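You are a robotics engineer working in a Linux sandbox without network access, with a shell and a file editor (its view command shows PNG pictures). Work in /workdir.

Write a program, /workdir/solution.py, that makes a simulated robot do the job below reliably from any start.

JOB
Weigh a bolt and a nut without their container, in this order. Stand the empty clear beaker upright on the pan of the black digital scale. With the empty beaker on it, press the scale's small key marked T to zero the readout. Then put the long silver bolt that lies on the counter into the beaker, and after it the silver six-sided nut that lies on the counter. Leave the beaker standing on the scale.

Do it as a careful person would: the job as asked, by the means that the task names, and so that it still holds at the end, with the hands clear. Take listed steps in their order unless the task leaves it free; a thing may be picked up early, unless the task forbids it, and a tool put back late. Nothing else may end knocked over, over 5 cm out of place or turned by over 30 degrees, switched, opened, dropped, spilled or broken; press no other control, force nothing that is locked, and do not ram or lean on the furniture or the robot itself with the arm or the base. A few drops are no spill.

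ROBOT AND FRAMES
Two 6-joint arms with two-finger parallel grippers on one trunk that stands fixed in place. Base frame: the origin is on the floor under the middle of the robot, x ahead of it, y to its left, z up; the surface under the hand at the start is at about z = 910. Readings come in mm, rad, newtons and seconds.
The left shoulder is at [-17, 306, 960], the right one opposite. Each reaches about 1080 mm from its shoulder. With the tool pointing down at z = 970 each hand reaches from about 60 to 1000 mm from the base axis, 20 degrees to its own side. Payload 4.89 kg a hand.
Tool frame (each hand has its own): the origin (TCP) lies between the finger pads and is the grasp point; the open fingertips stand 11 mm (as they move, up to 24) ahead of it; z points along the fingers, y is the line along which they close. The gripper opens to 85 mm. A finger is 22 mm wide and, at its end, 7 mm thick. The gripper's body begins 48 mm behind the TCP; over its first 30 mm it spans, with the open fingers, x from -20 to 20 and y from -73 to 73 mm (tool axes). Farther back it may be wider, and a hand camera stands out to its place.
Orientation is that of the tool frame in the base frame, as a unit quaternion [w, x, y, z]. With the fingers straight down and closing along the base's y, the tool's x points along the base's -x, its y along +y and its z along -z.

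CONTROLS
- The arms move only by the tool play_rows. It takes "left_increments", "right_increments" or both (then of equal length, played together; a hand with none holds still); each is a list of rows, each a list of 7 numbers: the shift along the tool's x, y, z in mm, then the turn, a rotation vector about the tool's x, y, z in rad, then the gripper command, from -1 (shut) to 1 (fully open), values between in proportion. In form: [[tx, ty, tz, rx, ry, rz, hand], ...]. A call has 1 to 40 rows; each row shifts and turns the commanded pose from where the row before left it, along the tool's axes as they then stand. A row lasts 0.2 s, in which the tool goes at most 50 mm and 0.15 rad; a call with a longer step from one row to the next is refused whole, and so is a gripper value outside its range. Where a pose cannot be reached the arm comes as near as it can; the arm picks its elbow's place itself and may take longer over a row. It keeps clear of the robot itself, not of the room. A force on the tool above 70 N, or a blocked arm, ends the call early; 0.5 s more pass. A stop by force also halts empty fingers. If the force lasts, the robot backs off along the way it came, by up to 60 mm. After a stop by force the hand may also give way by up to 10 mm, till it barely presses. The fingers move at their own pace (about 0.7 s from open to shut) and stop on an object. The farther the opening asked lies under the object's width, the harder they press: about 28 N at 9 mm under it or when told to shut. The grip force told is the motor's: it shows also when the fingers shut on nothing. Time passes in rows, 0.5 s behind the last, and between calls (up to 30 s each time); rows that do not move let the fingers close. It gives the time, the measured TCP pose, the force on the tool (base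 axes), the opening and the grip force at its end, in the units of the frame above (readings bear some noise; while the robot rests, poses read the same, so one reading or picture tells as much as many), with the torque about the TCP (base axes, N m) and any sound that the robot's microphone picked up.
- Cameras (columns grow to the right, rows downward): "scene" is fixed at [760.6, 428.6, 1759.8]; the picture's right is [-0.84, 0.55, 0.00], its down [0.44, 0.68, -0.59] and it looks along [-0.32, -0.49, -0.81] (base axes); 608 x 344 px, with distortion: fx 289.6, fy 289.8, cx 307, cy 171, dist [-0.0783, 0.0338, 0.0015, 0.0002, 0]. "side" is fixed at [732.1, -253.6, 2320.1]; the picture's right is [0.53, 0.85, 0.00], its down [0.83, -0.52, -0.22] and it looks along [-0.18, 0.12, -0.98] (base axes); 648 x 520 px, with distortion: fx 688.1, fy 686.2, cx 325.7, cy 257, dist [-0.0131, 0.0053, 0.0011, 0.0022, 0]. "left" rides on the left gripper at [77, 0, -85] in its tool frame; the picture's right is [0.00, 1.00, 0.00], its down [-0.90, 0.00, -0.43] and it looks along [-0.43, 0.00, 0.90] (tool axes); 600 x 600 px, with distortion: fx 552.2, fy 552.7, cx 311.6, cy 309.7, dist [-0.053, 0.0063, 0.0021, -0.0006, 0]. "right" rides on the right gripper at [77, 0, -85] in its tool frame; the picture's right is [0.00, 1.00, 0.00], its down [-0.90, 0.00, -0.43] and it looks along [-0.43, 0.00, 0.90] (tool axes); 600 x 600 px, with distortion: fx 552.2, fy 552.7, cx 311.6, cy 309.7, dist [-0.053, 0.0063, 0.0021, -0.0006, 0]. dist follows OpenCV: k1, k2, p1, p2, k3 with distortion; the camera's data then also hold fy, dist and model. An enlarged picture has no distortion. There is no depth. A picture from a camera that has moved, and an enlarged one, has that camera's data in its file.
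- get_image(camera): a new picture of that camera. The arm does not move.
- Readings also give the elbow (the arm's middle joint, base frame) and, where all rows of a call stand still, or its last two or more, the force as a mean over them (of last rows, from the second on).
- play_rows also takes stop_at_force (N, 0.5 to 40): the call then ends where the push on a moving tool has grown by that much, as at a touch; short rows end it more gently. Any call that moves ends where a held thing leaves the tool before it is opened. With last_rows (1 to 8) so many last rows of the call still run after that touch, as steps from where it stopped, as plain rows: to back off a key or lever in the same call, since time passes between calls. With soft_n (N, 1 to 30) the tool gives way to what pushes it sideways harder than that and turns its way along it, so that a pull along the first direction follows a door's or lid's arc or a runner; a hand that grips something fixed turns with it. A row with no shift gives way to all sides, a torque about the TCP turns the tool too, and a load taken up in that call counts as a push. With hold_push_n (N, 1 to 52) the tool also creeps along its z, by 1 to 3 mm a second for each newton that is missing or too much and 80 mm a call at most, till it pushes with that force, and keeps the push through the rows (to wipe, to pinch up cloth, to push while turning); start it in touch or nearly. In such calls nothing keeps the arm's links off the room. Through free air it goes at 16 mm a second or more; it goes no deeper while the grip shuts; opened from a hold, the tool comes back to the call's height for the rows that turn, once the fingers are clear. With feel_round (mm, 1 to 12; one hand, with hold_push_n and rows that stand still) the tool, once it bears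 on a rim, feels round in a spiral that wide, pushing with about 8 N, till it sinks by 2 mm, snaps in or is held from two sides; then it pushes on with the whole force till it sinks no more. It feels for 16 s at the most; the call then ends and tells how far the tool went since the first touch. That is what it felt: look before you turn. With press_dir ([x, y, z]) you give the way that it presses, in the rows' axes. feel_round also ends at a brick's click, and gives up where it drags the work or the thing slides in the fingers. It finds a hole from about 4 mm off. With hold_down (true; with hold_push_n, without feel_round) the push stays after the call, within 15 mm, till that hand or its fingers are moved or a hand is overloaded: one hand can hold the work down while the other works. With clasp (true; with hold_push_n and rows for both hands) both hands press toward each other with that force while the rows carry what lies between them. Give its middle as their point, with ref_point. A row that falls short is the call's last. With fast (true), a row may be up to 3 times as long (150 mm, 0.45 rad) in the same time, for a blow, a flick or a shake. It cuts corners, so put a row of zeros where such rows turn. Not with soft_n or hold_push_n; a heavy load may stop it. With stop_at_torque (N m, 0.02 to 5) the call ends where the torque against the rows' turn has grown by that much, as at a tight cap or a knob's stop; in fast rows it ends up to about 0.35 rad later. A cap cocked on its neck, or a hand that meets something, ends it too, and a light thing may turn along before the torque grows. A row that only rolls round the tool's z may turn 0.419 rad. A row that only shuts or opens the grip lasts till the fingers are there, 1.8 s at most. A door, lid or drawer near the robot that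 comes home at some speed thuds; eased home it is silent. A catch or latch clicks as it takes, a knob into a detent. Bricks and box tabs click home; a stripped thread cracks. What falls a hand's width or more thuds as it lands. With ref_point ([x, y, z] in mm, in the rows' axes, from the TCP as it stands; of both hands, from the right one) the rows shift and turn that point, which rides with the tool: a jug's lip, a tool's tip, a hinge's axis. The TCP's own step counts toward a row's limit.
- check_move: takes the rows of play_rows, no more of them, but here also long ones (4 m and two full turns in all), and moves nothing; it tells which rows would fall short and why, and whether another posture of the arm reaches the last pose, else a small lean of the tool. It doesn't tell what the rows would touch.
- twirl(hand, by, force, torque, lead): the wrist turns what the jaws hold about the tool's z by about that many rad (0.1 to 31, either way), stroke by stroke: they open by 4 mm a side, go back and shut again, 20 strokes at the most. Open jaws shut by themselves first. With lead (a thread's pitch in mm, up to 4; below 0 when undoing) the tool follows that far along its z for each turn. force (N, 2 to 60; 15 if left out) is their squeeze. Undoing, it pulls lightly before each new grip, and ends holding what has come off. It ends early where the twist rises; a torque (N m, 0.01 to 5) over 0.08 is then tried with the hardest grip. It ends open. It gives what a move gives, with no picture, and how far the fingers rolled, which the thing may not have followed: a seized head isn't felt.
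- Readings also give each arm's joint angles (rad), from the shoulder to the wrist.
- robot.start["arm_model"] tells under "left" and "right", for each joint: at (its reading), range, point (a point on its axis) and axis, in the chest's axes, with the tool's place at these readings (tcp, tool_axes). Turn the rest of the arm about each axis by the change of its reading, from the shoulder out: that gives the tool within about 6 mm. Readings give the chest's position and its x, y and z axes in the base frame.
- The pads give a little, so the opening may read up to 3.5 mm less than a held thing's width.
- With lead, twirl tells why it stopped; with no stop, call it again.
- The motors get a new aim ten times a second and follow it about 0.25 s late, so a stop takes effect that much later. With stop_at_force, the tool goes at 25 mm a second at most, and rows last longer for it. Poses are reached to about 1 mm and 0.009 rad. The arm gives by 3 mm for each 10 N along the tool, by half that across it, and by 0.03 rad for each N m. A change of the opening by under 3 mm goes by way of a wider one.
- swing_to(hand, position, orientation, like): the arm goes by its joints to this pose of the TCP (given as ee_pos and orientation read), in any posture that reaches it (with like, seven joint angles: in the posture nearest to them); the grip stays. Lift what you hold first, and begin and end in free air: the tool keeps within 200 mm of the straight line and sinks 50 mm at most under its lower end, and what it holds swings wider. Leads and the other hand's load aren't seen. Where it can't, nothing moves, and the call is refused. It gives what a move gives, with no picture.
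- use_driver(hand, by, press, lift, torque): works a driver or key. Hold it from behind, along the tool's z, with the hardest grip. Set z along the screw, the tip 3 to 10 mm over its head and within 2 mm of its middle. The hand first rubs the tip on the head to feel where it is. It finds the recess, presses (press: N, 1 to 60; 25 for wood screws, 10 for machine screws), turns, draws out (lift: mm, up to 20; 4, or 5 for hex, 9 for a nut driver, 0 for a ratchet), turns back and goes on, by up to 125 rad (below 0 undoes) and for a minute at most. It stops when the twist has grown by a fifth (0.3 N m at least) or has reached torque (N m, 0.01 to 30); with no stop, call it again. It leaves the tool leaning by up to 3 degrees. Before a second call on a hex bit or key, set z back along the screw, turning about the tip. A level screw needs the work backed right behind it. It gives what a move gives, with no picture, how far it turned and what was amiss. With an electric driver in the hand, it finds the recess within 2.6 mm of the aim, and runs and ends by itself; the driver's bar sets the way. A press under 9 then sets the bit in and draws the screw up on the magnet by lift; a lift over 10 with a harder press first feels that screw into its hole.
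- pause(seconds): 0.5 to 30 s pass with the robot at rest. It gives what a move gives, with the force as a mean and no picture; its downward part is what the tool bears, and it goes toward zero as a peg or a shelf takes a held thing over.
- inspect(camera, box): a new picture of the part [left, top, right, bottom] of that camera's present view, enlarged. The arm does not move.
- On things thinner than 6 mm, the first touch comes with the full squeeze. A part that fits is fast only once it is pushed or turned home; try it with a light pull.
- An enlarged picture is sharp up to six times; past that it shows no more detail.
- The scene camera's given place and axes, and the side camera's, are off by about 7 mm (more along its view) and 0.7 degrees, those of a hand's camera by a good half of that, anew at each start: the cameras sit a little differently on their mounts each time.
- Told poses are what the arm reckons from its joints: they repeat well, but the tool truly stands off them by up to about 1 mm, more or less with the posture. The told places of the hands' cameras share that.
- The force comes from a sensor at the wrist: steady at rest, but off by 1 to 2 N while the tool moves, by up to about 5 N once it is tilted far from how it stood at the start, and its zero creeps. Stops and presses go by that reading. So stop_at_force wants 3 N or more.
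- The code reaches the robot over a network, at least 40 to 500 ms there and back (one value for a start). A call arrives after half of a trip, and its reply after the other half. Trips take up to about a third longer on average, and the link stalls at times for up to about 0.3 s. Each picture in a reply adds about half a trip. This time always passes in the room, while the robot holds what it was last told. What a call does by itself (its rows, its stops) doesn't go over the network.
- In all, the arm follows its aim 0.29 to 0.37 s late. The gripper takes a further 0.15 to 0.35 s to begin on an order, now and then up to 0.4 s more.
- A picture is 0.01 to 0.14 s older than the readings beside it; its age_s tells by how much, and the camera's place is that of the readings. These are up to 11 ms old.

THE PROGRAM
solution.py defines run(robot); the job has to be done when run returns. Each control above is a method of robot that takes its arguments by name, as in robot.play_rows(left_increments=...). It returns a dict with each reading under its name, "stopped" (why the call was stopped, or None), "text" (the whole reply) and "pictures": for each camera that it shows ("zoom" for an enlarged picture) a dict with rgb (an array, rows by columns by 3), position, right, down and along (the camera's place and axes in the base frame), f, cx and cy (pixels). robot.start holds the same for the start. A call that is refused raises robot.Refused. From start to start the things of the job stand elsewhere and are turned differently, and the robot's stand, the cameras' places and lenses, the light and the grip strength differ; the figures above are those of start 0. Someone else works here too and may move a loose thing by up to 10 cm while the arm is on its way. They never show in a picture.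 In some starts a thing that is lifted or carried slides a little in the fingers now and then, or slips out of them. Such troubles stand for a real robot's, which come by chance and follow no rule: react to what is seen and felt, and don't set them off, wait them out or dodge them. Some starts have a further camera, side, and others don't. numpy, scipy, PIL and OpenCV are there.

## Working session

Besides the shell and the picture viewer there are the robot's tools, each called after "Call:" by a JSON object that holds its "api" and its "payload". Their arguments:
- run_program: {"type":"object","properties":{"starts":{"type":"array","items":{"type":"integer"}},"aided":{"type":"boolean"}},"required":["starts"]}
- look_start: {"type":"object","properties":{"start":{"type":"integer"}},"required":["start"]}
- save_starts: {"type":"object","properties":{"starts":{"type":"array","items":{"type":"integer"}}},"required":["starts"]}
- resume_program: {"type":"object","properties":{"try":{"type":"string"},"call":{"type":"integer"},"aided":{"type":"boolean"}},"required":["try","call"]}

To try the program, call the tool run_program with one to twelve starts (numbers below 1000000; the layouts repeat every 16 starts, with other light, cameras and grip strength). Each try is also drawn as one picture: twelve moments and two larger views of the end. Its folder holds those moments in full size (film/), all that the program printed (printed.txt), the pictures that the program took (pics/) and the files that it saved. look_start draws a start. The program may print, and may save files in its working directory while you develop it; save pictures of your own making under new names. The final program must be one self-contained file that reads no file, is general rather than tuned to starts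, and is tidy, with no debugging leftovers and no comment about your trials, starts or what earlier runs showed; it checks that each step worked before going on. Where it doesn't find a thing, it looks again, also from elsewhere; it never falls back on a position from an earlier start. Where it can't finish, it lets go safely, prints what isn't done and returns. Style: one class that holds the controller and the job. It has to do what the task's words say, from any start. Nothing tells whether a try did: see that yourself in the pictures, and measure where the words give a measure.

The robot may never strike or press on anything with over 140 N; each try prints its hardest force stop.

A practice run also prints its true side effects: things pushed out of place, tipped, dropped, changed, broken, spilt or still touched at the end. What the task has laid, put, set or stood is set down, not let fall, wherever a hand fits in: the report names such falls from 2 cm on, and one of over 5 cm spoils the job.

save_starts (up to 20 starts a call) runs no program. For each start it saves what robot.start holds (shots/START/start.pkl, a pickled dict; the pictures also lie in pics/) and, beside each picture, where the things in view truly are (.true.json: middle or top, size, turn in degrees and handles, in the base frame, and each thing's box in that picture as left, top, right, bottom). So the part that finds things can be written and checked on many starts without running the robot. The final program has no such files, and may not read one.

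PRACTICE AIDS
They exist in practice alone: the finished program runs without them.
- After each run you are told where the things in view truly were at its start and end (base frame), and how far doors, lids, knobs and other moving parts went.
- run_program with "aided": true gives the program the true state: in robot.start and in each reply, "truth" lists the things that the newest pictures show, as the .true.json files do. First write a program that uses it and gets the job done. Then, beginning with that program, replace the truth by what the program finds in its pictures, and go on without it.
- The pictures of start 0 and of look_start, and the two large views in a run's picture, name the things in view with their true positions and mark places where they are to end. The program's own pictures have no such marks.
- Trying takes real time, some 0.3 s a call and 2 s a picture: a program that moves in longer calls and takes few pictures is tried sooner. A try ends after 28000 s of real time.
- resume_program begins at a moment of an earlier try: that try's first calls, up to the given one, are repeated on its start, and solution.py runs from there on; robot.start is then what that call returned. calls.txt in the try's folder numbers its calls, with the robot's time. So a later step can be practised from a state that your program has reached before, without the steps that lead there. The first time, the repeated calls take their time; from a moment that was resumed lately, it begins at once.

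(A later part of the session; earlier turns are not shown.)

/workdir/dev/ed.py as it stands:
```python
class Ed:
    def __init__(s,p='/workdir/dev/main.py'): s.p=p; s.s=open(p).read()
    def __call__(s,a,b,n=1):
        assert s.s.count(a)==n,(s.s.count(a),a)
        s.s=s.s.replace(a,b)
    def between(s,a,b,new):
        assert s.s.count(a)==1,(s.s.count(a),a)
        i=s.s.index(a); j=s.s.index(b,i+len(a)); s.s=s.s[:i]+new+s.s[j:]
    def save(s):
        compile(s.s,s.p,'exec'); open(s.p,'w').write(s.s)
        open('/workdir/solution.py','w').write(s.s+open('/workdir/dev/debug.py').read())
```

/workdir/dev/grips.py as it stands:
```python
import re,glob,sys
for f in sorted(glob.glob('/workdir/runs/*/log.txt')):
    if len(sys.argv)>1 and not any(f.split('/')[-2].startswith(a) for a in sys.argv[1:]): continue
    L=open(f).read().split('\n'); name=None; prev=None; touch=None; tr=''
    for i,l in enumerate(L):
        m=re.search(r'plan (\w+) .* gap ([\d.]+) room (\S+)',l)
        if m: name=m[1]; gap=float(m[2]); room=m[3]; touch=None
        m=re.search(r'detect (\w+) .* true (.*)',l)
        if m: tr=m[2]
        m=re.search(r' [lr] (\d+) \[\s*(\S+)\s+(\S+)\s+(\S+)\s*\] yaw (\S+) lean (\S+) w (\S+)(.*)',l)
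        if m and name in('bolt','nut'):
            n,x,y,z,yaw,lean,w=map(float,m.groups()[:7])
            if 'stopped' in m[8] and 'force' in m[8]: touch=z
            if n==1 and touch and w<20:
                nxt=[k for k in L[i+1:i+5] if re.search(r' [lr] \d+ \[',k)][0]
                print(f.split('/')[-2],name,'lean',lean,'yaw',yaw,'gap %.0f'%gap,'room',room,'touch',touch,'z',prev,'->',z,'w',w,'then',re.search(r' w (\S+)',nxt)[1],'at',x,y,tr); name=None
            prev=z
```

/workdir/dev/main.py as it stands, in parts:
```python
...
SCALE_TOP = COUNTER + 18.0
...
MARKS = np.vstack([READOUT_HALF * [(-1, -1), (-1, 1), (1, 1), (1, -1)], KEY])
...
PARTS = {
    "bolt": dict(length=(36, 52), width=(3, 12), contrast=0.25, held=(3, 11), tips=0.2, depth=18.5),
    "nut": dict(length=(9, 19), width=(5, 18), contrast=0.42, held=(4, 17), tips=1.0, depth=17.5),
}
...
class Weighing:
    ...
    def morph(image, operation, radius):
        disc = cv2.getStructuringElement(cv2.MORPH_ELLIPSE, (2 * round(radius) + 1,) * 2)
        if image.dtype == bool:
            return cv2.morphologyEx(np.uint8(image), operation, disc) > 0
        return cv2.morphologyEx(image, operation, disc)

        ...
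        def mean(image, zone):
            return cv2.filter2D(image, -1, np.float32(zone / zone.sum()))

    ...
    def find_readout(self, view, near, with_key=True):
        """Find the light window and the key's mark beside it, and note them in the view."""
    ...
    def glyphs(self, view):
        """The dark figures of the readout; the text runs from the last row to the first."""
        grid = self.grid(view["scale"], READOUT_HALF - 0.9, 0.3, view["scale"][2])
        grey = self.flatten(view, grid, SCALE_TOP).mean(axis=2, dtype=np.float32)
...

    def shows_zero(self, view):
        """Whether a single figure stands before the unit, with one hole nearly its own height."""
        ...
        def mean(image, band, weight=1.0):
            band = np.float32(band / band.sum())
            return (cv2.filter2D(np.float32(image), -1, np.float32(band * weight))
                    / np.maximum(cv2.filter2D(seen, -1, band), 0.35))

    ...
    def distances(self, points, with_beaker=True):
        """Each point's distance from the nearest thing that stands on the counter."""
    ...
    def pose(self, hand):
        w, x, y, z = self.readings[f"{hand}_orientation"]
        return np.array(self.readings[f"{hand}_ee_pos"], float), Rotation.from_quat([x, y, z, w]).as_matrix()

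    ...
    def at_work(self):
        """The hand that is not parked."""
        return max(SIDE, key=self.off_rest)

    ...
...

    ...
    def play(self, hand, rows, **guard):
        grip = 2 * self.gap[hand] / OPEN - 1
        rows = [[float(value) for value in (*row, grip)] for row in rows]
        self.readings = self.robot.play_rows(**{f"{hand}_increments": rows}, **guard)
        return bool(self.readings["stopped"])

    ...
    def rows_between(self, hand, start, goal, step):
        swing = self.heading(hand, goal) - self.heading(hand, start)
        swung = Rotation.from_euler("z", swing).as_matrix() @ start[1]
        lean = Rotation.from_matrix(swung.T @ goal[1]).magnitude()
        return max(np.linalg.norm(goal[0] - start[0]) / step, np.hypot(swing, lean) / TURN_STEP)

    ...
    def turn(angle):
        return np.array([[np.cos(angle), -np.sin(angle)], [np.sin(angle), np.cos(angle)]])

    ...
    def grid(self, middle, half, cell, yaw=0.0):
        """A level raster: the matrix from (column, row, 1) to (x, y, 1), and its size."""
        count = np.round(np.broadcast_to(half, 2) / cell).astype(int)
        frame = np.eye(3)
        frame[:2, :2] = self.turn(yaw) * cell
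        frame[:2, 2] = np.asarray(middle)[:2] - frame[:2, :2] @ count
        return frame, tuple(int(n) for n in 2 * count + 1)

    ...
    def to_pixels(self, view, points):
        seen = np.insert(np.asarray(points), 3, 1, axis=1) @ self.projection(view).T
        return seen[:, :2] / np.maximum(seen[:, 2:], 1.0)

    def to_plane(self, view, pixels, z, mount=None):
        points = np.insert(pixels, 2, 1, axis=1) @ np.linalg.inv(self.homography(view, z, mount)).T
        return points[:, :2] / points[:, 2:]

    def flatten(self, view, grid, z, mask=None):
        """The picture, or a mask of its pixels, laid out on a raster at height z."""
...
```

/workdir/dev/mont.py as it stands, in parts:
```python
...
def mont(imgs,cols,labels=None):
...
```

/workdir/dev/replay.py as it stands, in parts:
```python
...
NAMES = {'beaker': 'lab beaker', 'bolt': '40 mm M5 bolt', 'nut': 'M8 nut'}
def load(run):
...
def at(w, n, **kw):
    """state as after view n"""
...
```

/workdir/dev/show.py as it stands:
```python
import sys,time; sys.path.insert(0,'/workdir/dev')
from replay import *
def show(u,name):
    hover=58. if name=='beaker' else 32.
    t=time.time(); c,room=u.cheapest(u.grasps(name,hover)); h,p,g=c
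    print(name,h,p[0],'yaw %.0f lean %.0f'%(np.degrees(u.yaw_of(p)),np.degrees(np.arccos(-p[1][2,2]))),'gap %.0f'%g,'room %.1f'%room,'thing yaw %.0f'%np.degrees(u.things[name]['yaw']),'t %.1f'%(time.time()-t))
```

View /workdir/dev/m.png

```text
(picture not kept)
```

```bash
cd /workdir; cp dev/main.py dev/old_main.py; python3 - <<'EOF'
import sys; sys.path.insert(0,'/workdir/dev')
from ed import Ed
rep=Ed()
rep('''        dark, light = np.percentile(grey[seen], (8, 92))
        for share in (0.45, 0.3, 0.6):
            bright = np.uint8((grey > dark + share * (light - dark)) & seen)
''','''        unglared = cv2.morphologyEx(grey, cv2.MORPH_TOPHAT, np.ones((round(30 / cell),) * 2)) * seen
        light = np.percentile(unglared, 99.2)
        for share in (0.5, 0.35, 0.65, 0.25):
            bright = np.uint8(unglared > share * light)
''')
rep('''        grey = cv2.cvtColor(self.flatten(view, grid, SCALE_TOP), cv2.COLOR_RGB2GRAY)
        return cv2.GaussianBlur(grey, (0, 0), 1) < np.percentile(grey, (2, 70)).mean()
''','''        grey = self.flatten(view, grid, SCALE_TOP).mean(axis=2, dtype=np.float32)
        dark = self.morph(cv2.GaussianBlur(grey, (0, 0), 1), cv2.MORPH_BLACKHAT, 9)
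        return dark > 0.5 * np.maximum(self.morph(dark, cv2.MORPH_DILATE, 9), 0.5 * dark.max())
''')
rep('''            hidden = self.distances(point - np.outer((40, 70, 100, 130), along)).min() < 8
''','''            hidden = self.distances(point - np.outer((40, 70, 100, 130), along)).min() < 8
            used = np.sum(np.linalg.norm(point - distance * along - earlier, axis=1) < 50)
''')
rep('''+ 80 * abs(pitch) + 60 * hidden + 15 * (hand != self.at_work())
''','''+ 80 * abs(pitch) + 60 * hidden + 12 * used + 15 * (hand != self.at_work())
''')
rep('''        """Bring a hand camera to that distance from a point and take a picture, if one can."""
        options = []
''','''        """Picture a point from that distance if a hand can, rather from a side not yet tried."""
        options, earlier = [], [view["place"] for view in self.views]
''')
rep('''(0, 0.17, -0.17, 0.35, -0.35) + (0.09, -0.09, 0.55) * (name in PARTS)''','''(0, 0.17, -0.17, 0.35, -0.35, -0.55) + (0.09, -0.09, 0.55) * (name in PARTS)''')
rep('''        reached = self.pose(hand)
        arrived = not stopped and self.rows_between(hand, reached, goal, 16.0) < 0.25
''','''        if not stopped and not self.is_at(hand, goal):
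            stopped = self.play(hand, np.zeros((3, 6)))
        reached, arrived = self.pose(hand), not stopped and self.is_at(hand, goal)
''')
rep('''    def note_slip(self, since):''','''    def is_at(self, hand, goal):
        return self.rows_between(hand, self.pose(hand), goal, 16.0) < 0.25

    def note_slip(self, since):''')
rep.save()
EOF
cat > dev/ev_read.py <<'EOF'
import sys,glob; sys.path.insert(0,'/workdir/dev')
from show import *
import old_main
from collections import Counter
C=Counter(); ims=[]; labs=[]; errs={0:[],1:[]}; diffs=[]
for f in sorted(glob.glob('/workdir/runs/*/views.pkl')):
    run=f.split('/')[-2]
    if not any(run.startswith(a) for a in sys.argv[1:]): continue
    d=pickle.load(open(f,'rb'))
    if d['scale'] is None: continue
    ws=[]
    for cls in (old_main.Weighing,Weighing):
        w=cls.__new__(cls); w.mount,w.scale,w.things=d['mount'],d['scale'],d['things']; ws.append(w)
    over=[]
    for i,v in enumerate(d['views']):
        p=np.append(w.scale[:2],SCALE_TOP); px=w.to_pixels(v,[p])[0]; dist=np.linalg.norm(v['place']-p)
        top=v['axes'][2,2]<-.995
        if not (np.abs(px-305).max()<70 and dist<380 or top and dist<380): continue
        v['rgb']=cv2.imdecode(v['rgb'],1); r=[]
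        for k,w in enumerate(ws):
            ok=w.find_readout(v,w.scale,not top); r.append((ok,ok and w.shows_zero(v)))
            if ok: errs[k].append(np.abs(w.to_plane(v,v['marks'],SCALE_TOP)-(v['scale'][:2]+MARKS@w.turn(v['scale'][2]).T)).max(axis=1))
        C[tuple(r)]+=1
        if r[0]!=r[1] or not r[1][0]:
            ims.append(w.flatten(v,w.grid(w.scale,75,.5),SCALE_TOP)); labs.append(f'{run[:3]}.{run[9:]}.{i} {int(r[1][0])}{int(r[1][1])}')
        if top and r[1][0]: over.append(v)
    for a,b in zip(over,over[1:]):
        was,now=w.glyphs(a),w.glyphs(b); n=int(((was|now)&~w.morph(was&now,cv2.MORPH_DILATE,2)).sum())
        cnt=lambda v:sum(v['truth'][NAMES[k]]['centre'][2]>925 for k in('bolt','nut'))
        diffs.append((cnt(a)!=cnt(b),n))
print(C); print([np.percentile(errs[k],(50,95,100),axis=0).round(2).tolist() for k in (0,1)])
print('changed',sorted(n for c,n in diffs if c)[:8],'same',sorted(n for c,n in diffs if not c)[-8:])
if ims: save('/workdir/dev/m.png',mont(ims[:18],6,labs[:18]))
EOF
python3 dev/ev_read.py 008 009 010 011; python3 - <<'EOF'
import sys; sys.path.insert(0,'/workdir/dev')
from show import *
w=load('011_start45')
for i in (21,26,31): w.views[i]['beaker_held']=True
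for n in (17,22,32): show(at(w,n),'beaker')
EOF
```

```text
beaker right [ 790.9 -286.6  980. ] yaw 102 lean 32 gap 85 room 14.0 thing yaw 147 t 0.2
beaker right [ 789.4 -286.4  980. ] yaw 99 lean 32 gap 85 room 15.0 thing yaw 144 t 0.2
beaker right [ 789.3 -285.8  980. ] yaw 99 lean 32 gap 85 room 15.0 thing yaw 144 t 0.2Traceback (most recent call last):
  File "/workdir/dev/ev_read.py", line 21, in <module>
    ok=w.find_readout(v,w.scale,not top); r.append((ok,ok and w.shows_zero(v)))
  File "/workdir/dev/old_main.py", line 673, in find_readout
    dark, light = np.percentile(grey[seen], (8, 92))
                  ~~~~~~~~~~~~~^^^^^^^^^^^^^^^^^^^^^
    return _quantile_unchecked(
        a, q, axis, out, overwrite_input, method, keepdims, weights)
    return _ureduce(a,
                    func=_quantile_ureduce_func,
    ...<5 lines>...
                    overwrite_input=overwrite_input,
                    method=method)
    r = func(a, **kwargs)
    result = _quantile(arr,
                       quantiles=q,
    ...<2 lines>...
                       out=out,
                       weights=wgt)
    slices_having_nans = np.isnan(arr[-1, ...])
                                  ~~~^^^^^^^^^
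IndexError: index -1 is out of bounds for axis 0 with size 0
```

View /workdir/dev/m.png

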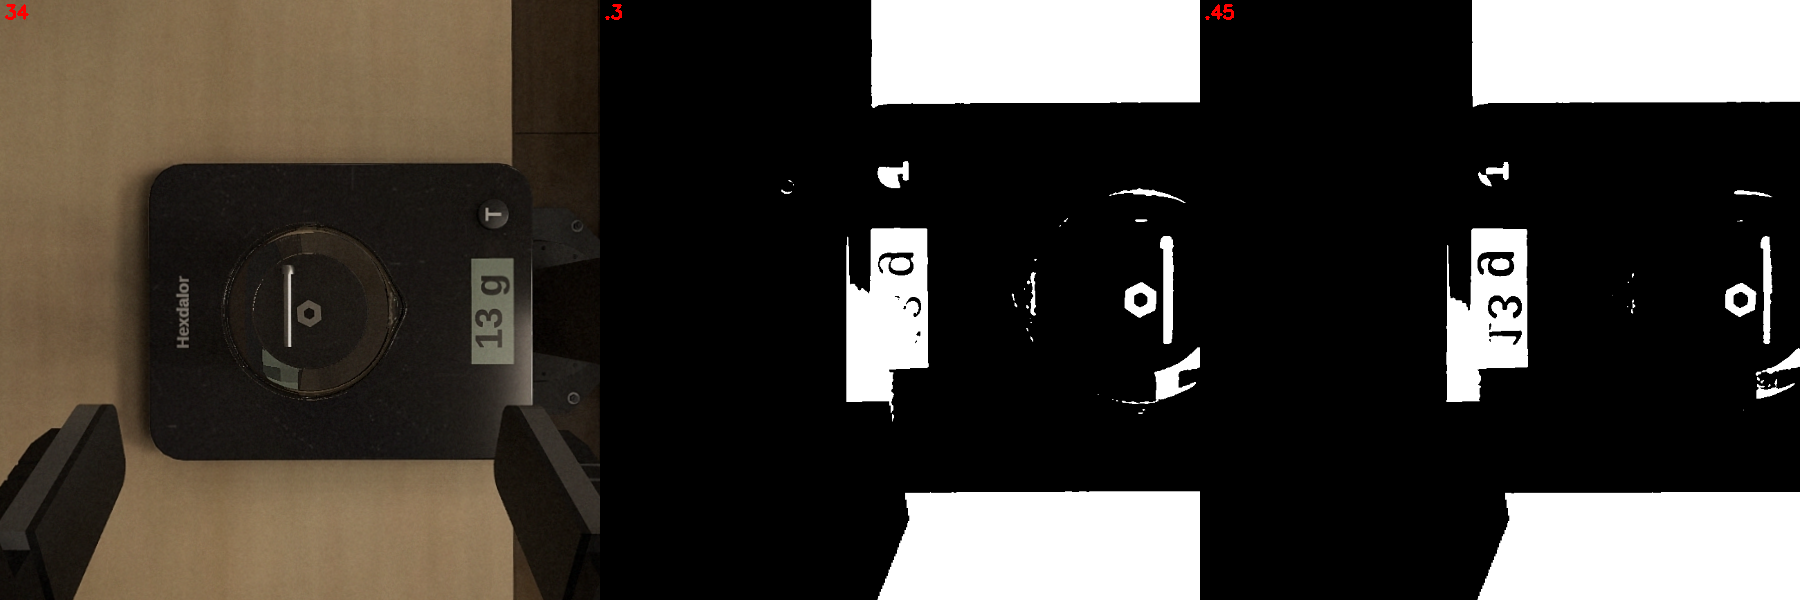

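```bash
cd /workdir; sed -i 's/top=v\[.axes.\]\[2,2\]<-.995/top=v["axes"][2,2]<-.995 and np.linalg.norm(v["place"][:2]-w.from_scale(PAN_MIDDLE))<25/' dev/ev_read.py; python3 dev/ev_read.py 008 009 010 011
```

```text
Counter({((True, True), (True, True)): 384, ((True, False), (True, False)): 141, ((False, False), (True, True)): 8, ((False, False), (True, False)): 2, ((True, True), (True, False)): 1})
[[[0.15, 0.15, 0.15, 0.15, 1.0], [0.31, 0.3, 0.31, 0.3, 1.65], [0.6, 0.6, 0.6, 0.6, 3.1]], [[0.15, 0.15, 0.15, 0.15, 1.02], [0.3, 0.3, 0.3, 0.3, 1.75], [0.43, 0.42, 0.43, 0.42, 3.1]]]
changed [110, 114, 116, 116, 117, 118, 120, 120] same [0, 0, 0, 0, 0, 0, 0, 0]
```

View /workdir/dev/m.png

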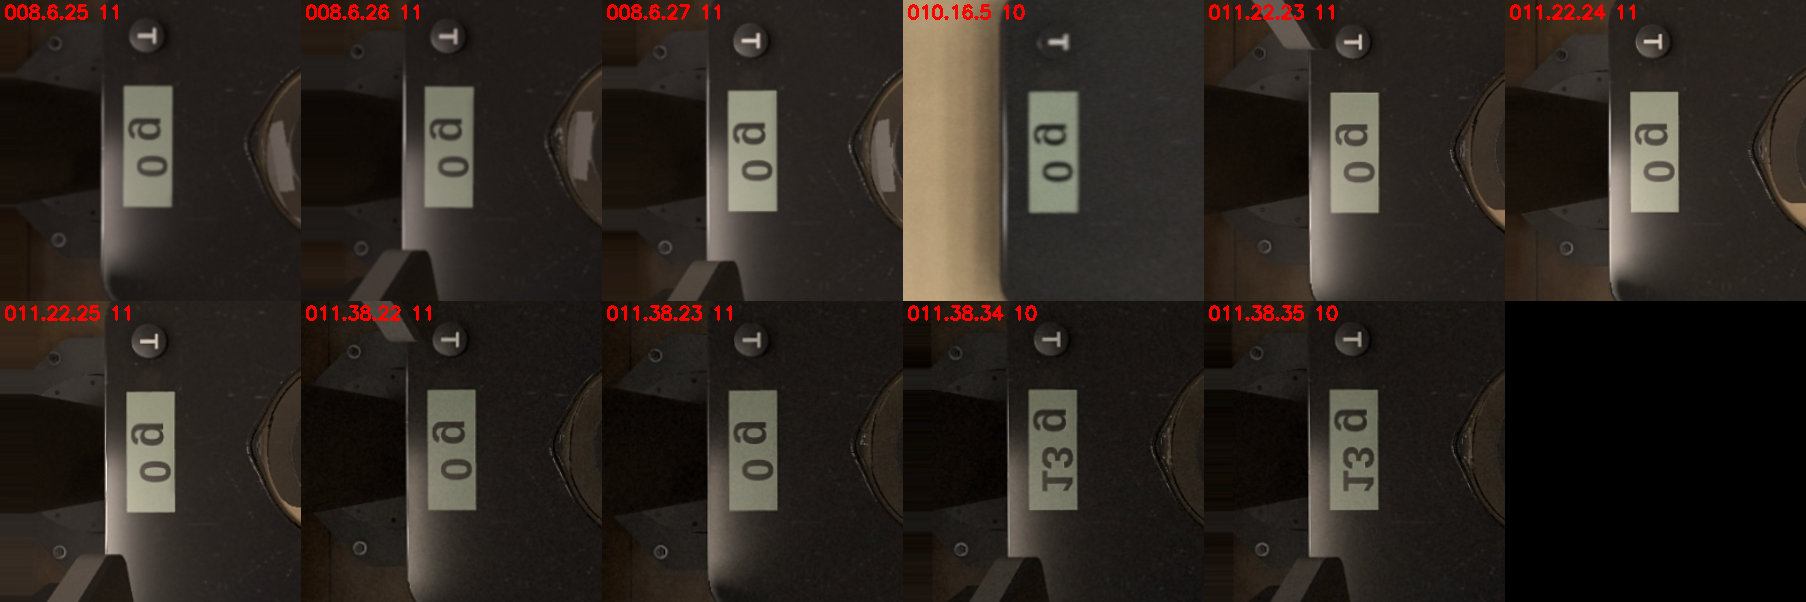

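```bash
cd /workdir; python3 - <<'EOF'
import sys; sys.path.insert(0,'/workdir/dev')
from ed import Ed
rep=Ed()
rep('return dark > 0.5 * np.maximum','return dark > 0.45 * np.maximum')
rep.save()
EOF
python3 dev/ev_read.py 008 009 010 011
```

```text
Counter({((True, True), (True, True)): 385, ((True, False), (True, False)): 141, ((False, False), (True, True)): 8, ((False, False), (True, False)): 2})
[[[0.15, 0.15, 0.15, 0.15, 1.0], [0.31, 0.3, 0.31, 0.3, 1.65], [0.6, 0.6, 0.6, 0.6, 3.1]], [[0.15, 0.15, 0.15, 0.15, 1.02], [0.3, 0.3, 0.3, 0.3, 1.75], [0.43, 0.42, 0.43, 0.42, 3.1]]]
changed [112, 114, 117, 117, 117, 118, 118, 120] same [0, 0, 0, 0, 0, 0, 0, 0]
```

Call:
{"api": "run_program", "payload": {"starts": [20,36,52,68,45,61,77,54], "aided": true}}

```text
start 20: the program ran to its end; ended at 239 s after 120 calls; force stops 0; side effects: none; picture: runs/014_start20/film.png
truly, at the start (base frame, mm): lab beaker middle [601.0, -174.0, 957.0], turned 175.0 degrees; kitchen scale pan top [538.0, 141.0, 928.0], turned -90.0 degrees; kitchen scale tare button middle [434.0, 86.0, 929.0], slid to -0.0 (shut 0.0, open 2.0); 40 mm M5 bolt middle [414.0, 493.0, 914.0], turned -105.0 degrees; M8 nut middle [658.0, 157.0, 913.0], turned -168.0 degrees; kitchen scale middle [520.0, 141.0, 919.0], turned -90.0 degrees; insulating tape middle [500.0, 471.0, 919.0], turned -90.0 degrees
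truly, at the end (base frame, mm): lab beaker middle [538.0, 139.0, 975.0], turned 169.0 degrees; kitchen scale pan top [538.0, 141.0, 928.0], turned -90.0 degrees; kitchen scale tare button middle [434.0, 86.0, 929.0], slid to -0.0 (shut 0.0, open 2.0); 40 mm M5 bolt middle [527.0, 145.0, 936.0], turned -102.0 degrees; M8 nut middle [548.0, 140.0, 938.0], turned -37.0 degrees; small carton right flap middle [540.0, 583.0, 1020.0], turned to -0.0 degrees (shut 0.0, open 150.0); black printer door middle [648.0, -592.0, 1132.0], turned to 0.0 degrees (shut 0.0, open 100.0); small carton left flap middle [540.0, 688.0, 1020.0], turned to -0.0 degrees (shut 0.0, open 150.0); small carton middle [540.0, 635.0, 964.0], turned -90.0 degrees; insulating tape middle [500.0, 471.0, 919.0], turned -90.0 degrees; large carton right flap middle [613.0, 842.0, 1075.0], turned to -0.0 degrees (shut 0.0, open 150.0)
truly, parts that move: kitchen scale tare button slides from 0 (shut) to 2 (open) mm: -0 at the start, -0 to 1.6 on the way, -0 at the end; small carton right flap turns from 0 (shut) to 150 (open) degrees: -0 at the start, -0 to -0 on the way, -0 at the end; small carton left flap turns from 0 (shut) to 150 (open) degrees: -0 at the start, -0 to -0 on the way, -0 at the end; large carton right flap turns from 0 (shut) to 150 (open) degrees: -0 at the start, -0 to -0 on the way, -0 at the end; black printer door turns from 0 (shut) to 100 (open) degrees: 0 at the start, 0 to 0 on the way, 0 at the end
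Done: find the scale
Done: stand the beaker on the scale
Done: zero the readout
Trying to put the bolt into the beaker: the fingers missed the bolt
Done: put the bolt into the beaker
Done: put the nut into the beaker
cpu 20

start 36: the program ran to its end; ended at 226 s after 117 calls; force stops 0; side effects: none; picture: runs/014_start36/film.png
truly, at the start (base frame, mm): lab beaker middle [601.0, -174.0, 957.0], turned 175.0 degrees; kitchen scale pan top [538.0, 141.0, 928.0], turned -90.0 degrees; kitchen scale tare button middle [434.0, 86.0, 929.0], slid to -0.0 (shut 0.0, open 2.0); 40 mm M5 bolt middle [414.0, 493.0, 914.0], turned -105.0 degrees; M8 nut middle [658.0, 157.0, 913.0], turned -168.0 degrees; kitchen scale middle [520.0, 141.0, 919.0], turned -90.0 degrees; insulating tape middle [500.0, 471.0, 919.0], turned -90.0 degrees
truly, at the end (base frame, mm): lab beaker middle [540.0, 140.0, 975.0], turned 176.0 degrees; kitchen scale pan top [538.0, 141.0, 928.0], turned -90.0 degrees; kitchen scale tare button middle [434.0, 86.0, 929.0], slid to -0.0 (shut 0.0, open 2.0); 40 mm M5 bolt middle [555.0, 143.0, 935.0], turned -71.0 degrees; M8 nut middle [530.0, 142.0, 935.0], turned -88.0 degrees; small carton right flap middle [540.0, 583.0, 1020.0], turned to -0.0 degrees (shut 0.0, open 150.0); black printer door middle [648.0, -592.0, 1132.0], turned to 0.0 degrees (shut 0.0, open 100.0); small carton left flap middle [540.0, 688.0, 1020.0], turned to -0.0 degrees (shut 0.0, open 150.0); small carton middle [540.0, 635.0, 964.0], turned -90.0 degrees; insulating tape middle [500.0, 471.0, 919.0], turned -90.0 degrees; large carton right flap middle [613.0, 842.0, 1075.0], turned to -0.0 degrees (shut 0.0, open 150.0)
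truly, parts that move: kitchen scale tare button slides from 0 (shut) to 2 (open) mm: -0 at the start, -0 to 1.6 on the way, -0 at the end; small carton right flap turns from 0 (shut) to 150 (open) degrees: -0 at the start, -0 to -0 on the way, -0 at the end; small carton left flap turns from 0 (shut) to 150 (open) degrees: -0 at the start, -0 to -0 on the way, -0 at the end; large carton right flap turns from 0 (shut) to 150 (open) degrees: -0 at the start, -0 to -0 on the way, -0 at the end; black printer door turns from 0 (shut) to 100 (open) degrees: 0 at the start, 0 to 0 on the way, 0 at the end
Done: find the scale
Done: stand the beaker on the scale
Done: zero the readout
Done: put the bolt into the beaker
Done: put the nut into the beaker
cpu 22

start 52: the program ran to its end; ended at 295 s after 141 calls; force stops 0; side effects: none; picture: runs/014_start52/film.png
truly, at the start (base frame, mm): lab beaker middle [601.0, -174.0, 957.0], turned 175.0 degrees; kitchen scale pan top [538.0, 141.0, 928.0], turned -90.0 degrees; kitchen scale tare button middle [434.0, 86.0, 929.0], slid to -0.0 (shut 0.0, open 2.0); 40 mm M5 bolt middle [414.0, 493.0, 914.0], turned -105.0 degrees; M8 nut middle [658.0, 157.0, 913.0], turned -168.0 degrees; kitchen scale middle [520.0, 141.0, 919.0], turned -90.0 degrees; insulating tape middle [500.0, 471.0, 919.0], turned -90.0 degrees; small carton right flap middle [540.0, 583.0, 1020.0], turned to -0.0 degrees (shut 0.0, open 150.0)
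truly, at the end (base frame, mm): lab beaker middle [539.0, 139.0, 975.0], turned 164.0 degrees; kitchen scale pan top [538.0, 141.0, 928.0], turned -90.0 degrees; kitchen scale tare button middle [434.0, 86.0, 929.0], slid to -0.0 (shut 0.0, open 2.0); 40 mm M5 bolt middle [521.0, 140.0, 936.0], turned -91.0 degrees; M8 nut middle [536.0, 141.0, 935.0], turned -91.0 degrees; small carton right flap middle [548.0, 583.0, 1020.0], turned to -0.0 degrees (shut 0.0, open 150.0); black printer door middle [648.0, -592.0, 1132.0], turned to 0.0 degrees (shut 0.0, open 100.0); small carton left flap middle [545.0, 688.0, 1020.0], turned to -0.0 degrees (shut 0.0, open 150.0); small carton middle [547.0, 635.0, 964.0], turned -89.0 degrees; insulating tape middle [500.0, 471.0, 919.0], turned -90.0 degrees
truly, parts that move: kitchen scale tare button slides from 0 (shut) to 2 (open) mm: -0 at the start, -0 to 1.6 on the way, -0 at the end; small carton right flap turns from 0 (shut) to 150 (open) degrees: -0 at the start, -0 to -0 on the way, -0 at the end; small carton left flap turns from 0 (shut) to 150 (open) degrees: -0 at the start, -0 to -0 on the way, -0 at the end; black printer door turns from 0 (shut) to 100 (open) degrees: 0 at the start, 0 to 0 on the way, 0 at the end
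Done: find the scale
Done: stand the beaker on the scale
Done: zero the readout
Trying to put the bolt into the beaker: the bolt slipped out of the fingers
Trying to put the bolt into the beaker: the fingers missed the bolt
Done: put the bolt into the beaker
Done: put the nut into the beaker
cpu 24

start 68: the program ran to its end; ended at 192 s after 105 calls; force stops 0; side effects: none; picture: runs/014_start68/film.png
truly, at the start (base frame, mm): lab beaker middle [601.0, -174.0, 957.0], turned 175.0 degrees; kitchen scale pan top [538.0, 141.0, 928.0], turned -90.0 degrees; kitchen scale tare button middle [434.0, 86.0, 929.0], slid to -0.0 (shut 0.0, open 2.0); 40 mm M5 bolt middle [414.0, 493.0, 914.0], turned -105.0 degrees; M8 nut middle [658.0, 157.0, 913.0], turned -168.0 degrees; kitchen scale middle [520.0, 141.0, 919.0], turned -90.0 degrees; insulating tape middle [500.0, 471.0, 919.0], turned -90.0 degrees; small carton right flap middle [540.0, 583.0, 1020.0], turned to -0.0 degrees (shut 0.0, open 150.0)
truly, at the end (base frame, mm): lab beaker middle [540.0, 142.0, 975.0], turned 172.0 degrees; kitchen scale pan top [538.0, 141.0, 928.0], turned -90.0 degrees; kitchen scale tare button middle [434.0, 86.0, 929.0], slid to -0.0 (shut 0.0, open 2.0); 40 mm M5 bolt middle [545.0, 139.0, 936.0], turned -37.0 degrees; M8 nut middle [540.0, 144.0, 942.0], turned -91.0 degrees; small carton right flap middle [540.0, 583.0, 1020.0], turned to -0.0 degrees (shut 0.0, open 150.0); black printer door middle [648.0, -592.0, 1132.0], turned to 0.0 degrees (shut 0.0, open 100.0); small carton left flap middle [540.0, 688.0, 1020.0], turned to -0.0 degrees (shut 0.0, open 150.0); small carton middle [540.0, 635.0, 964.0], turned -90.0 degrees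; insulating tape middle [500.0, 471.0, 919.0], turned -90.0 degrees; large carton right flap middle [613.0, 842.0, 1075.0], turned to -0.0 degrees (shut 0.0, open 150.0)
truly, parts that move: kitchen scale tare button slides from 0 (shut) to 2 (open) mm: -0 at the start, -0 to 1.5 on the way, -0 at the end; small carton right flap turns from 0 (shut) to 150 (open) degrees: -0 at the start, -0 to -0 on the way, -0 at the end; small carton left flap turns from 0 (shut) to 150 (open) degrees: -0 at the start, -0 to -0 on the way, -0 at the end; large carton right flap turns from 0 (shut) to 150 (open) degrees: -0 at the start, -0 to -0 on the way, -0 at the end; black printer door turns from 0 (shut) to 100 (open) degrees: 0 at the start, 0 to 0 on the way, 0 at the end
Done: find the scale
Done: stand the beaker on the scale
Done: zero the readout
Done: put the bolt into the beaker
Done: put the nut into the beaker
cpu 18

start 45: the program ran to its end; ended at 272 s after 131 calls; force stops 0; side effects: none; picture: runs/014_start45/film.png
truly, at the start (base frame, mm): lab beaker middle [788.0, -286.0, 957.0], turned -35.0 degrees; kitchen scale pan top [618.0, -50.0, 928.0], turned -90.0 degrees; kitchen scale tare button middle [514.0, -105.0, 929.0], slid to -0.0 (shut 0.0, open 2.0); 40 mm M5 bolt middle [444.0, 292.0, 914.0], turned 91.0 degrees; M8 nut middle [636.0, 377.0, 913.0], turned -77.0 degrees; insulating tape middle [580.0, 280.0, 919.0], turned -90.0 degrees; kitchen scale middle [600.0, -50.0, 919.0], turned -90.0 degrees
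truly, at the end (base frame, mm): lab beaker middle [618.0, -49.0, 975.0], turned -35.0 degrees; kitchen scale pan top [618.0, -50.0, 928.0], turned -90.0 degrees; kitchen scale tare button middle [514.0, -105.0, 929.0], slid to -0.0 (shut 0.0, open 2.0); 40 mm M5 bolt middle [621.0, -36.0, 936.0], turned 178.0 degrees; M8 nut middle [616.0, -43.0, 938.0], turned -66.0 degrees; small carton right flap middle [540.0, 583.0, 1020.0], turned to -0.0 degrees (shut 0.0, open 150.0); black printer door middle [648.0, -592.0, 1132.0], turned to 0.0 degrees (shut 0.0, open 100.0); small carton middle [540.0, 635.0, 964.0], turned -90.0 degrees; black printer head middle [770.0, -576.0, 1240.0], slid to -0.0 (shut -70.0, open 100.0)
truly, parts that move: kitchen scale tare button slides from 0 (shut) to 2 (open) mm: -0 at the start, -0 to 1.5 on the way, -0 at the end; small carton right flap turns from 0 (shut) to 150 (open) degrees: -0 at the start, -0 to -0 on the way, -0 at the end; small carton left flap turns from 0 (shut) to 150 (open) degrees: -0 at the start, -0 to -0 on the way, -0 at the end; black printer door turns from 0 (shut) to 100 (open) degrees: 0 at the start, 0 to 0 on the way, 0 at the end; black printer head slides from -70 (shut) to 100 (open) mm: -0 at the start, -0 to -0 on the way, -0 at the end
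Trying to find the scale: the readout is seen from too few sides
Done: find the scale
Done: stand the beaker on the scale
Done: zero the readout
Done: put the bolt into the beaker
Done: put the nut into the beaker
cpu 31

start 61: the program ran to its end; ended at 106 s after 48 calls; force stops 0; side effects: none; picture: runs/014_start61/film.png
truly, at the start (base frame, mm): lab beaker middle [788.0, -286.0, 957.0], turned -35.0 degrees; kitchen scale pan top [618.0, -50.0, 928.0], turned -90.0 degrees; kitchen scale tare button middle [514.0, -105.0, 929.0], slid to -0.0 (shut 0.0, open 2.0); 40 mm M5 bolt middle [444.0, 292.0, 914.0], turned 91.0 degrees; M8 nut middle [636.0, 377.0, 913.0], turned -77.0 degrees; insulating tape middle [580.0, 280.0, 919.0], turned -90.0 degrees; kitchen scale middle [600.0, -50.0, 919.0], turned -90.0 degrees
truly, at the end (base frame, mm): lab beaker middle [792.0, -349.0, 957.0], turned -33.0 degrees; kitchen scale pan top [618.0, -50.0, 928.0], turned -90.0 degrees; kitchen scale tare button middle [514.0, -105.0, 929.0], slid to -0.0 (shut 0.0, open 2.0); 40 mm M5 bolt middle [444.0, 292.0, 914.0], turned 91.0 degrees; M8 nut middle [636.0, 377.0, 913.0], turned -77.0 degrees; small carton right flap middle [540.0, 583.0, 1020.0], turned to -0.0 degrees (shut 0.0, open 150.0); black printer door middle [648.0, -592.0, 1132.0], turned to 0.0 degrees (shut 0.0, open 100.0); small carton left flap middle [540.0, 688.0, 1020.0], turned to -0.0 degrees (shut 0.0, open 150.0); small carton middle [540.0, 635.0, 964.0], turned -90.0 degrees; black printer head middle [770.0, -576.0, 1240.0], slid to -0.0 (shut -70.0, open 100.0); large carton right flap middle [613.0, 842.0, 1075.0], turned to -0.0 degrees (shut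 0.0, open 150.0)
truly, parts that move: kitchen scale tare button slides from 0 (shut) to 2 (open) mm: -0 at the start, -0 to -0 on the way, -0 at the end; small carton right flap turns from 0 (shut) to 150 (open) degrees: -0 at the start, -0 to -0 on the way, -0 at the end; small carton left flap turns from 0 (shut) to 150 (open) degrees: -0 at the start, -0 to -0 on the way, -0 at the end; large carton right flap turns from 0 (shut) to 150 (open) degrees: -0 at the start, -0 to -0 on the way, -0 at the end; black printer door turns from 0 (shut) to 100 (open) degrees: 0 at the start, 0 to 0 on the way, 0 at the end; black printer head slides from -70 (shut) to 100 (open) mm: -0 at the start, -0 to -0 on the way, -0 at the end
Done: find the scale
Trying to stand the beaker on the scale: the hand has no room at the beaker
Trying to stand the beaker on the scale: the hand has no room at the beaker
Trying to stand the beaker on the scale: the hand has no room at the beaker
Trying to stand the beaker on the scale: the hand has no room at the beaker
Trying to stand the beaker on the scale: the hand has no room at the beaker
Trying to stand the beaker on the scale: the hand has no room at the beaker
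Trying to stand the beaker on the scale: the hand has no room at the beaker
Trying to stand the beaker on the scale: the hand has no room at the beaker
Not done: stand the beaker on the scale; zero the readout; put the bolt into the beaker; put the nut into the beaker
cpu 13

start 77: the program ran to its end; ended at 236 s after 124 calls; force stops 0; side effects: none; picture: runs/014_start77/film.png
truly, at the start (base frame, mm): lab beaker middle [788.0, -286.0, 957.0], turned -35.0 degrees; kitchen scale pan top [618.0, -50.0, 928.0], turned -90.0 degrees; kitchen scale tare button middle [514.0, -105.0, 929.0], slid to -0.0 (shut 0.0, open 2.0); 40 mm M5 bolt middle [444.0, 292.0, 914.0], turned 91.0 degrees; M8 nut middle [636.0, 377.0, 913.0], turned -77.0 degrees; insulating tape middle [580.0, 280.0, 919.0], turned -90.0 degrees; kitchen scale middle [600.0, -50.0, 919.0], turned -90.0 degrees; black printer door middle [648.0, -592.0, 1132.0], turned to 0.0 degrees (shut 0.0, open 100.0); black printer head middle [770.0, -576.0, 1240.0], slid to -0.0 (shut -70.0, open 100.0)
truly, at the end (base frame, mm): lab beaker middle [617.0, -48.0, 975.0], turned -35.0 degrees; kitchen scale pan top [618.0, -50.0, 928.0], turned -90.0 degrees; kitchen scale tare button middle [514.0, -105.0, 929.0], slid to -0.0 (shut 0.0, open 2.0); 40 mm M5 bolt middle [622.0, -56.0, 934.0], turned 103.0 degrees; M8 nut middle [609.0, -49.0, 938.0], turned -88.0 degrees; small carton right flap middle [540.0, 583.0, 1020.0], turned to -0.0 degrees (shut 0.0, open 150.0); black printer door middle [648.0, -592.0, 1132.0], turned to 0.0 degrees (shut 0.0, open 100.0); small carton middle [540.0, 635.0, 964.0], turned -90.0 degrees; black printer head middle [770.0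, -576.0, 1240.0], slid to -0.0 (shut -70.0, open 100.0)
truly, parts that move: kitchen scale tare button slides from 0 (shut) to 2 (open) mm: -0 at the start, -0 to 1.6 on the way, -0 at the end; black printer door turns from 0 (shut) to 100 (open) degrees: 0 at the start, 0 to 0 on the way, 0 at the end; black printer head slides from -70 (shut) to 100 (open) mm: -0 at the start, -0 to -0 on the way, -0 at the end; small carton right flap turns from 0 (shut) to 150 (open) degrees: -0 at the start, -0 to -0 on the way, -0 at the end; small carton left flap turns from 0 (shut) to 150 (open) degrees: -0 at the start, -0 to -0 on the way, -0 at the end
Done: find the scale
Done: stand the beaker on the scale
Done: zero the readout
Done: put the bolt into the beaker
Trying to put the nut into the beaker: the nut slipped out of the fingers
Done: put the nut into the beaker
cpu 22

start 54: the program ran to its end; ended at 201 s after 104 calls; force stops 0; side effects: none; picture: runs/014_start54/film.png
truly, at the start (base frame, mm): lab beaker middle [454.0, -357.0, 957.0], turned 2.0 degrees; kitchen scale pan top [466.0, 0.0, 928.0], turned -90.0 degrees; kitchen scale tare button middle [362.0, -55.0, 929.0], slid to -0.0 (shut 0.0, open 2.0); 40 mm M5 bolt middle [365.0, 120.0, 914.0], turned 6.0 degrees; M8 nut middle [420.0, 218.0, 913.0], turned 98.0 degrees; kitchen scale middle [448.0, 0.0, 919.0], turned -90.0 degrees; black printer door middle [648.0, -542.0, 1132.0], turned to 0.0 degrees (shut 0.0, open 100.0); insulating tape middle [428.0, 330.0, 919.0], turned -90.0 degrees
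truly, at the end (base frame, mm): lab beaker middle [465.0, -1.0, 975.0], turned 3.0 degrees; kitchen scale pan top [466.0, 0.0, 928.0], turned -90.0 degrees; kitchen scale tare button middle [362.0, -55.0, 929.0], slid to -0.0 (shut 0.0, open 2.0); 40 mm M5 bolt middle [454.0, -13.0, 936.0], turned 137.0 degrees; M8 nut middle [466.0, 0.0, 935.0], turned 29.0 degrees; black printer door middle [648.0, -542.0, 1132.0], turned to 0.0 degrees (shut 0.0, open 100.0); small carton right flap middle [540.0, 633.0, 1020.0], turned to -0.0 degrees (shut 0.0, open 150.0); small carton middle [540.0, 685.0, 964.0], turned -90.0 degrees; insulating tape middle [428.0, 330.0, 919.0], turned -90.0 degrees
truly, parts that move: kitchen scale tare button slides from 0 (shut) to 2 (open) mm: -0 at the start, -0 to 1.5 on the way, -0 at the end; black printer door turns from 0 (shut) to 100 (open) degrees: 0 at the start, 0 to 0 on the way, 0 at the end; small carton right flap turns from 0 (shut) to 150 (open) degrees: -0 at the start, -0 to -0 on the way, -0 at the end; small carton left flap turns from 0 (shut) to 150 (open) degrees: -0 at the start, -0 to -0 on the way, -0 at the end
Done: find the scale
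Done: stand the beaker on the scale
Done: zero the readout
Done: put the bolt into the beaker
Done: put the nut into the beaker
cpu 20
```

```bash
cd /workdir; python3 dev/grips.py 014 | grep bolt | grep "start\(20\|36\|52\|68\)" | cut -c1-160; echo; grep -B14 -A4 "TRUE small carton" runs/014_start52/log.txt | grep -v " look " | cut -c1-150 | head -40; echo; sed -n 1,45p runs/014_start45/log.txt | cut -c1-120
```

```text
014_start20 bolt lean 32.0 yaw -16.0 gap 54 room 6.5 touch 933.2 z 936.5 -> 936.3 w 0.0 then 53.6 at 408.2 494.4 ([414.0, 493.0, 914.0], -105.0)
014_start20 bolt lean 0.0 yaw 91.0 gap 26 room 6.5 touch 934.1 z 934.1 -> 934.6 w 7.7 then 7.7 at 422.9 469.1 ([424.0, 468.0, 914.0], -89.0)
014_start36 bolt lean 0.0 yaw 104.0 gap 39 room 8.8 touch 932.8 z 934.5 -> 934.4 w 5.9 then 5.9 at 415.3 485.5 ([414.0, 493.0, 914.0], -105.0)
014_start52 bolt lean 0.0 yaw 104.0 gap 39 room 7.1 touch 932.3 z 933.8 -> 934.1 w 7.6 then 7.6 at 411.4 492.8 ([414.0, 493.0, 914.0], -105.0)
014_start52 bolt lean 32.0 yaw 1.0 gap 62 room 10.6 touch 930.6 z 934.5 -> 935.4 w 0.0 then 62.0 at 400.1 536.5 ([408.0, 537.0, 913.0], -87.0)
014_start52 bolt lean 0.0 yaw 89.0 gap 32 room 4.1 touch 932.9 z 933.9 -> 933.9 w 6.8 then 6.8 at 420.1 509.4 ([423.0, 517.0, 913.0], -74.0)
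014_start68 bolt lean 0.0 yaw -76.0 gap 39 room 7.7 touch 932.4 z 934.1 -> 934.8 w 6.8 then 6.8 at 413.0 493.2 ([414.0, 493.0, 914.0], -105.0)

 173.0    l 8 [400.3 536.4 930.6] yaw 1 lean 32 w 62.4 3 stopped in row 6 (left hand): the force on the tool changed by as much as w 
 174.8    l 4 [400.3 536.4 934.5] yaw 1 lean 32 w 62.4   
 174.8    detect bolt in [31] [(array([403. , 536.5]), 89, 910.0, -37.08, 43.7)] true ([408.0, 537.0, 913.0], -87.0)
 177.7    l 1 [400.1 536.5 935.4] yaw 1 lean 32 w 0.0   
 177.7         TRUE 40 mm M5 bolt ([423.0, 517.0, 913.0], -74.0, 60)
 180.0    l 1 [400.1 536.5 935.6] yaw 1 lean 32 w 62.0   
 182.0    l 5 [401.1 537.3 962.7] yaw 1 lean 31 w 62.0   
 182.0 TROUBLE the fingers missed the bolt
 182.0 STEP put the bolt into the beaker
 186.6    l 17 [ 536.5  105.3 1127.7] yaw -90 lean 26 w 62.0   
 188.2    l 1 [ 536.5  105.4 1127.6] yaw -90 lean 26 w 84.8   
 192.9    l 15 [ 394.9  583.6 1085.6] yaw -80 lean 0 w 84.8   
 192.9         TRUE small carton ([546.0, 630.0, 964.0], -87.0, 0)
 192.9    detect bolt in [33] [(array([421. , 515.8]), 106, 910.0, -28.99, 44.3)] true ([423.0, 517.0, 913.0], -74.0)
 198.9    l 21 [ 397.2  474.5 1086.1] yaw 60 lean 0 w 84.8   
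 198.9    detect bolt in [34] [(array([420.3, 515.5]), 104, 910.0, -5.41, 45.2)] true ([423.0, 517.0, 913.0], -74.0)
 198.9    plan bolt left [420.1 508.5 933.3] gap 31.894882233484694 room 4.1
 201.7    l 1 [ 397.2  474.5 1086.1] yaw 60 lean 0 w 31.6   
 204.1    l 7 [420.  508.2 964.6] yaw 89 lean 0 w 31.6   
 204.1         TRUE small carton ([546.0, 633.0, 964.0], -88.0, 0)
 204.1    detect bolt in [35] [(array([420.3, 516.4]), 104, 910.0, -22.96, 45.6)] true ([423.0, 517.0, 913.0], -74.0)
 206.8    l 6 [420.5 509.8 937.4] yaw 89 lean 0 w 31.6 3.5  
 206.8         TRUE small carton ([547.0, 635.0, 964.0], -89.0, 0)
 208.7    l 8 [420.1 509.5 932.9] yaw 89 lean 0 w 31.6 3 stopped in row 6 (left hand): the force on the tool changed by as much as w 
 210.5    l 4 [420.2 509.4 933.9] yaw 89 lean 0 w 31.6   
 210.5    detect bolt in [36] [(array([420.5, 516.3]), 105, 910.0, -36.34, 46.0)] true ([423.0, 517.0, 913.0], -74.0)

   0.0 STEP find the scale
   0.0    look left 0
   0.0    look right 1
   0.0    look scene 1
   4.9    l 13 [ 379.9  540.2 1260.1] yaw -0 lean 0 w 85.2   
   4.9    look left 2
   8.9    r 13 [ 379.5 -539.5 1259.5] yaw -0 lean 0 w 85.2   
   8.9    look right 3
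  12.6    l 11 [ 379.6  220.  1259.6] yaw -0 lean 0 w 85.2   
  12.6    look left 4
  16.1    l 11 [ 622.1  -28.1 1167.8] yaw -0 lean 0 w 85.2   
  16.1    look left 5
  16.1    look scene 5
  20.1    l 6 [ 627.1   -1.3 1168.5] yaw -20 lean 0 w 85.2   
  20.1    look left 6
  20.1 TROUBLE the readout is seen from too few sides
  20.1 STEP find the scale
  23.6    l 10 [ 406.7   -0.6 1360.1] yaw -20 lean 0 w 85.2   
  26.0    l 8 [ 379.8  220.6 1360. ] yaw -0 lean 0 w 85.2   
  28.1    l 6 [ 380.7  220.5 1259.6] yaw 0 lean 0 w 85.2   
  28.1    look left 7
  32.6    l 16 [ 796.1   96.8 1110.6] yaw -100 lean 26 w 85.2   
  32.6    look left 8
  32.6    look scene 8
  37.2    l 9 [ 661.1   39.9 1167.8] yaw -60 lean 0 w 85.2   
  37.2    look left 9
  37.2    look side 9
  41.5    l 8 [ 473.4   19.4 1168.2] yaw -60 lean 0 w 85.2   
  41.5    look left 10
  46.5    l 18 [ 499.1  -94.  1065.2] yaw 57 lean 0 w 85.2   
  46.5    look left 11
  51.5    l 18 [ 499.4  -45.8 1064.9] yaw -57 lean 0 w 85.2   
  51.5    look left 12
  51.5 CAL left [ 0.8 -3.1  2.6] [-0.3  0.  -0.1] [514.6 -49.4  -0. ]
  56.3    l 17 [ 379.5  539.5 1260.9] yaw -0 lean 0 w 85.2   
  59.3    r 11 [ 379.3 -219.  1259.6] yaw -0 lean 0 w 85.2   
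  59.3    look right 13
  62.3    r 8 [ 436.5  -48.7 1167.3] yaw -0 lean 0 w 85.2   
  62.3    look right 14
  65.8    r 11 [ 503.6  -43.9 1063.8] yaw -57 lean 0 w 85.2   
  65.8    look right 15
  70.9    r 18 [ 502.8  -91.3 1064. ] yaw 57 lean 0 w 85.2   
  70.9    look right 16
  70.9 CAL right [ 0.1 -2.2  1.1] [ 0.2 -0.  -0. ] [514.2 -49.5  -0. ]
  70.9 STEP stand the beaker on the scale
```

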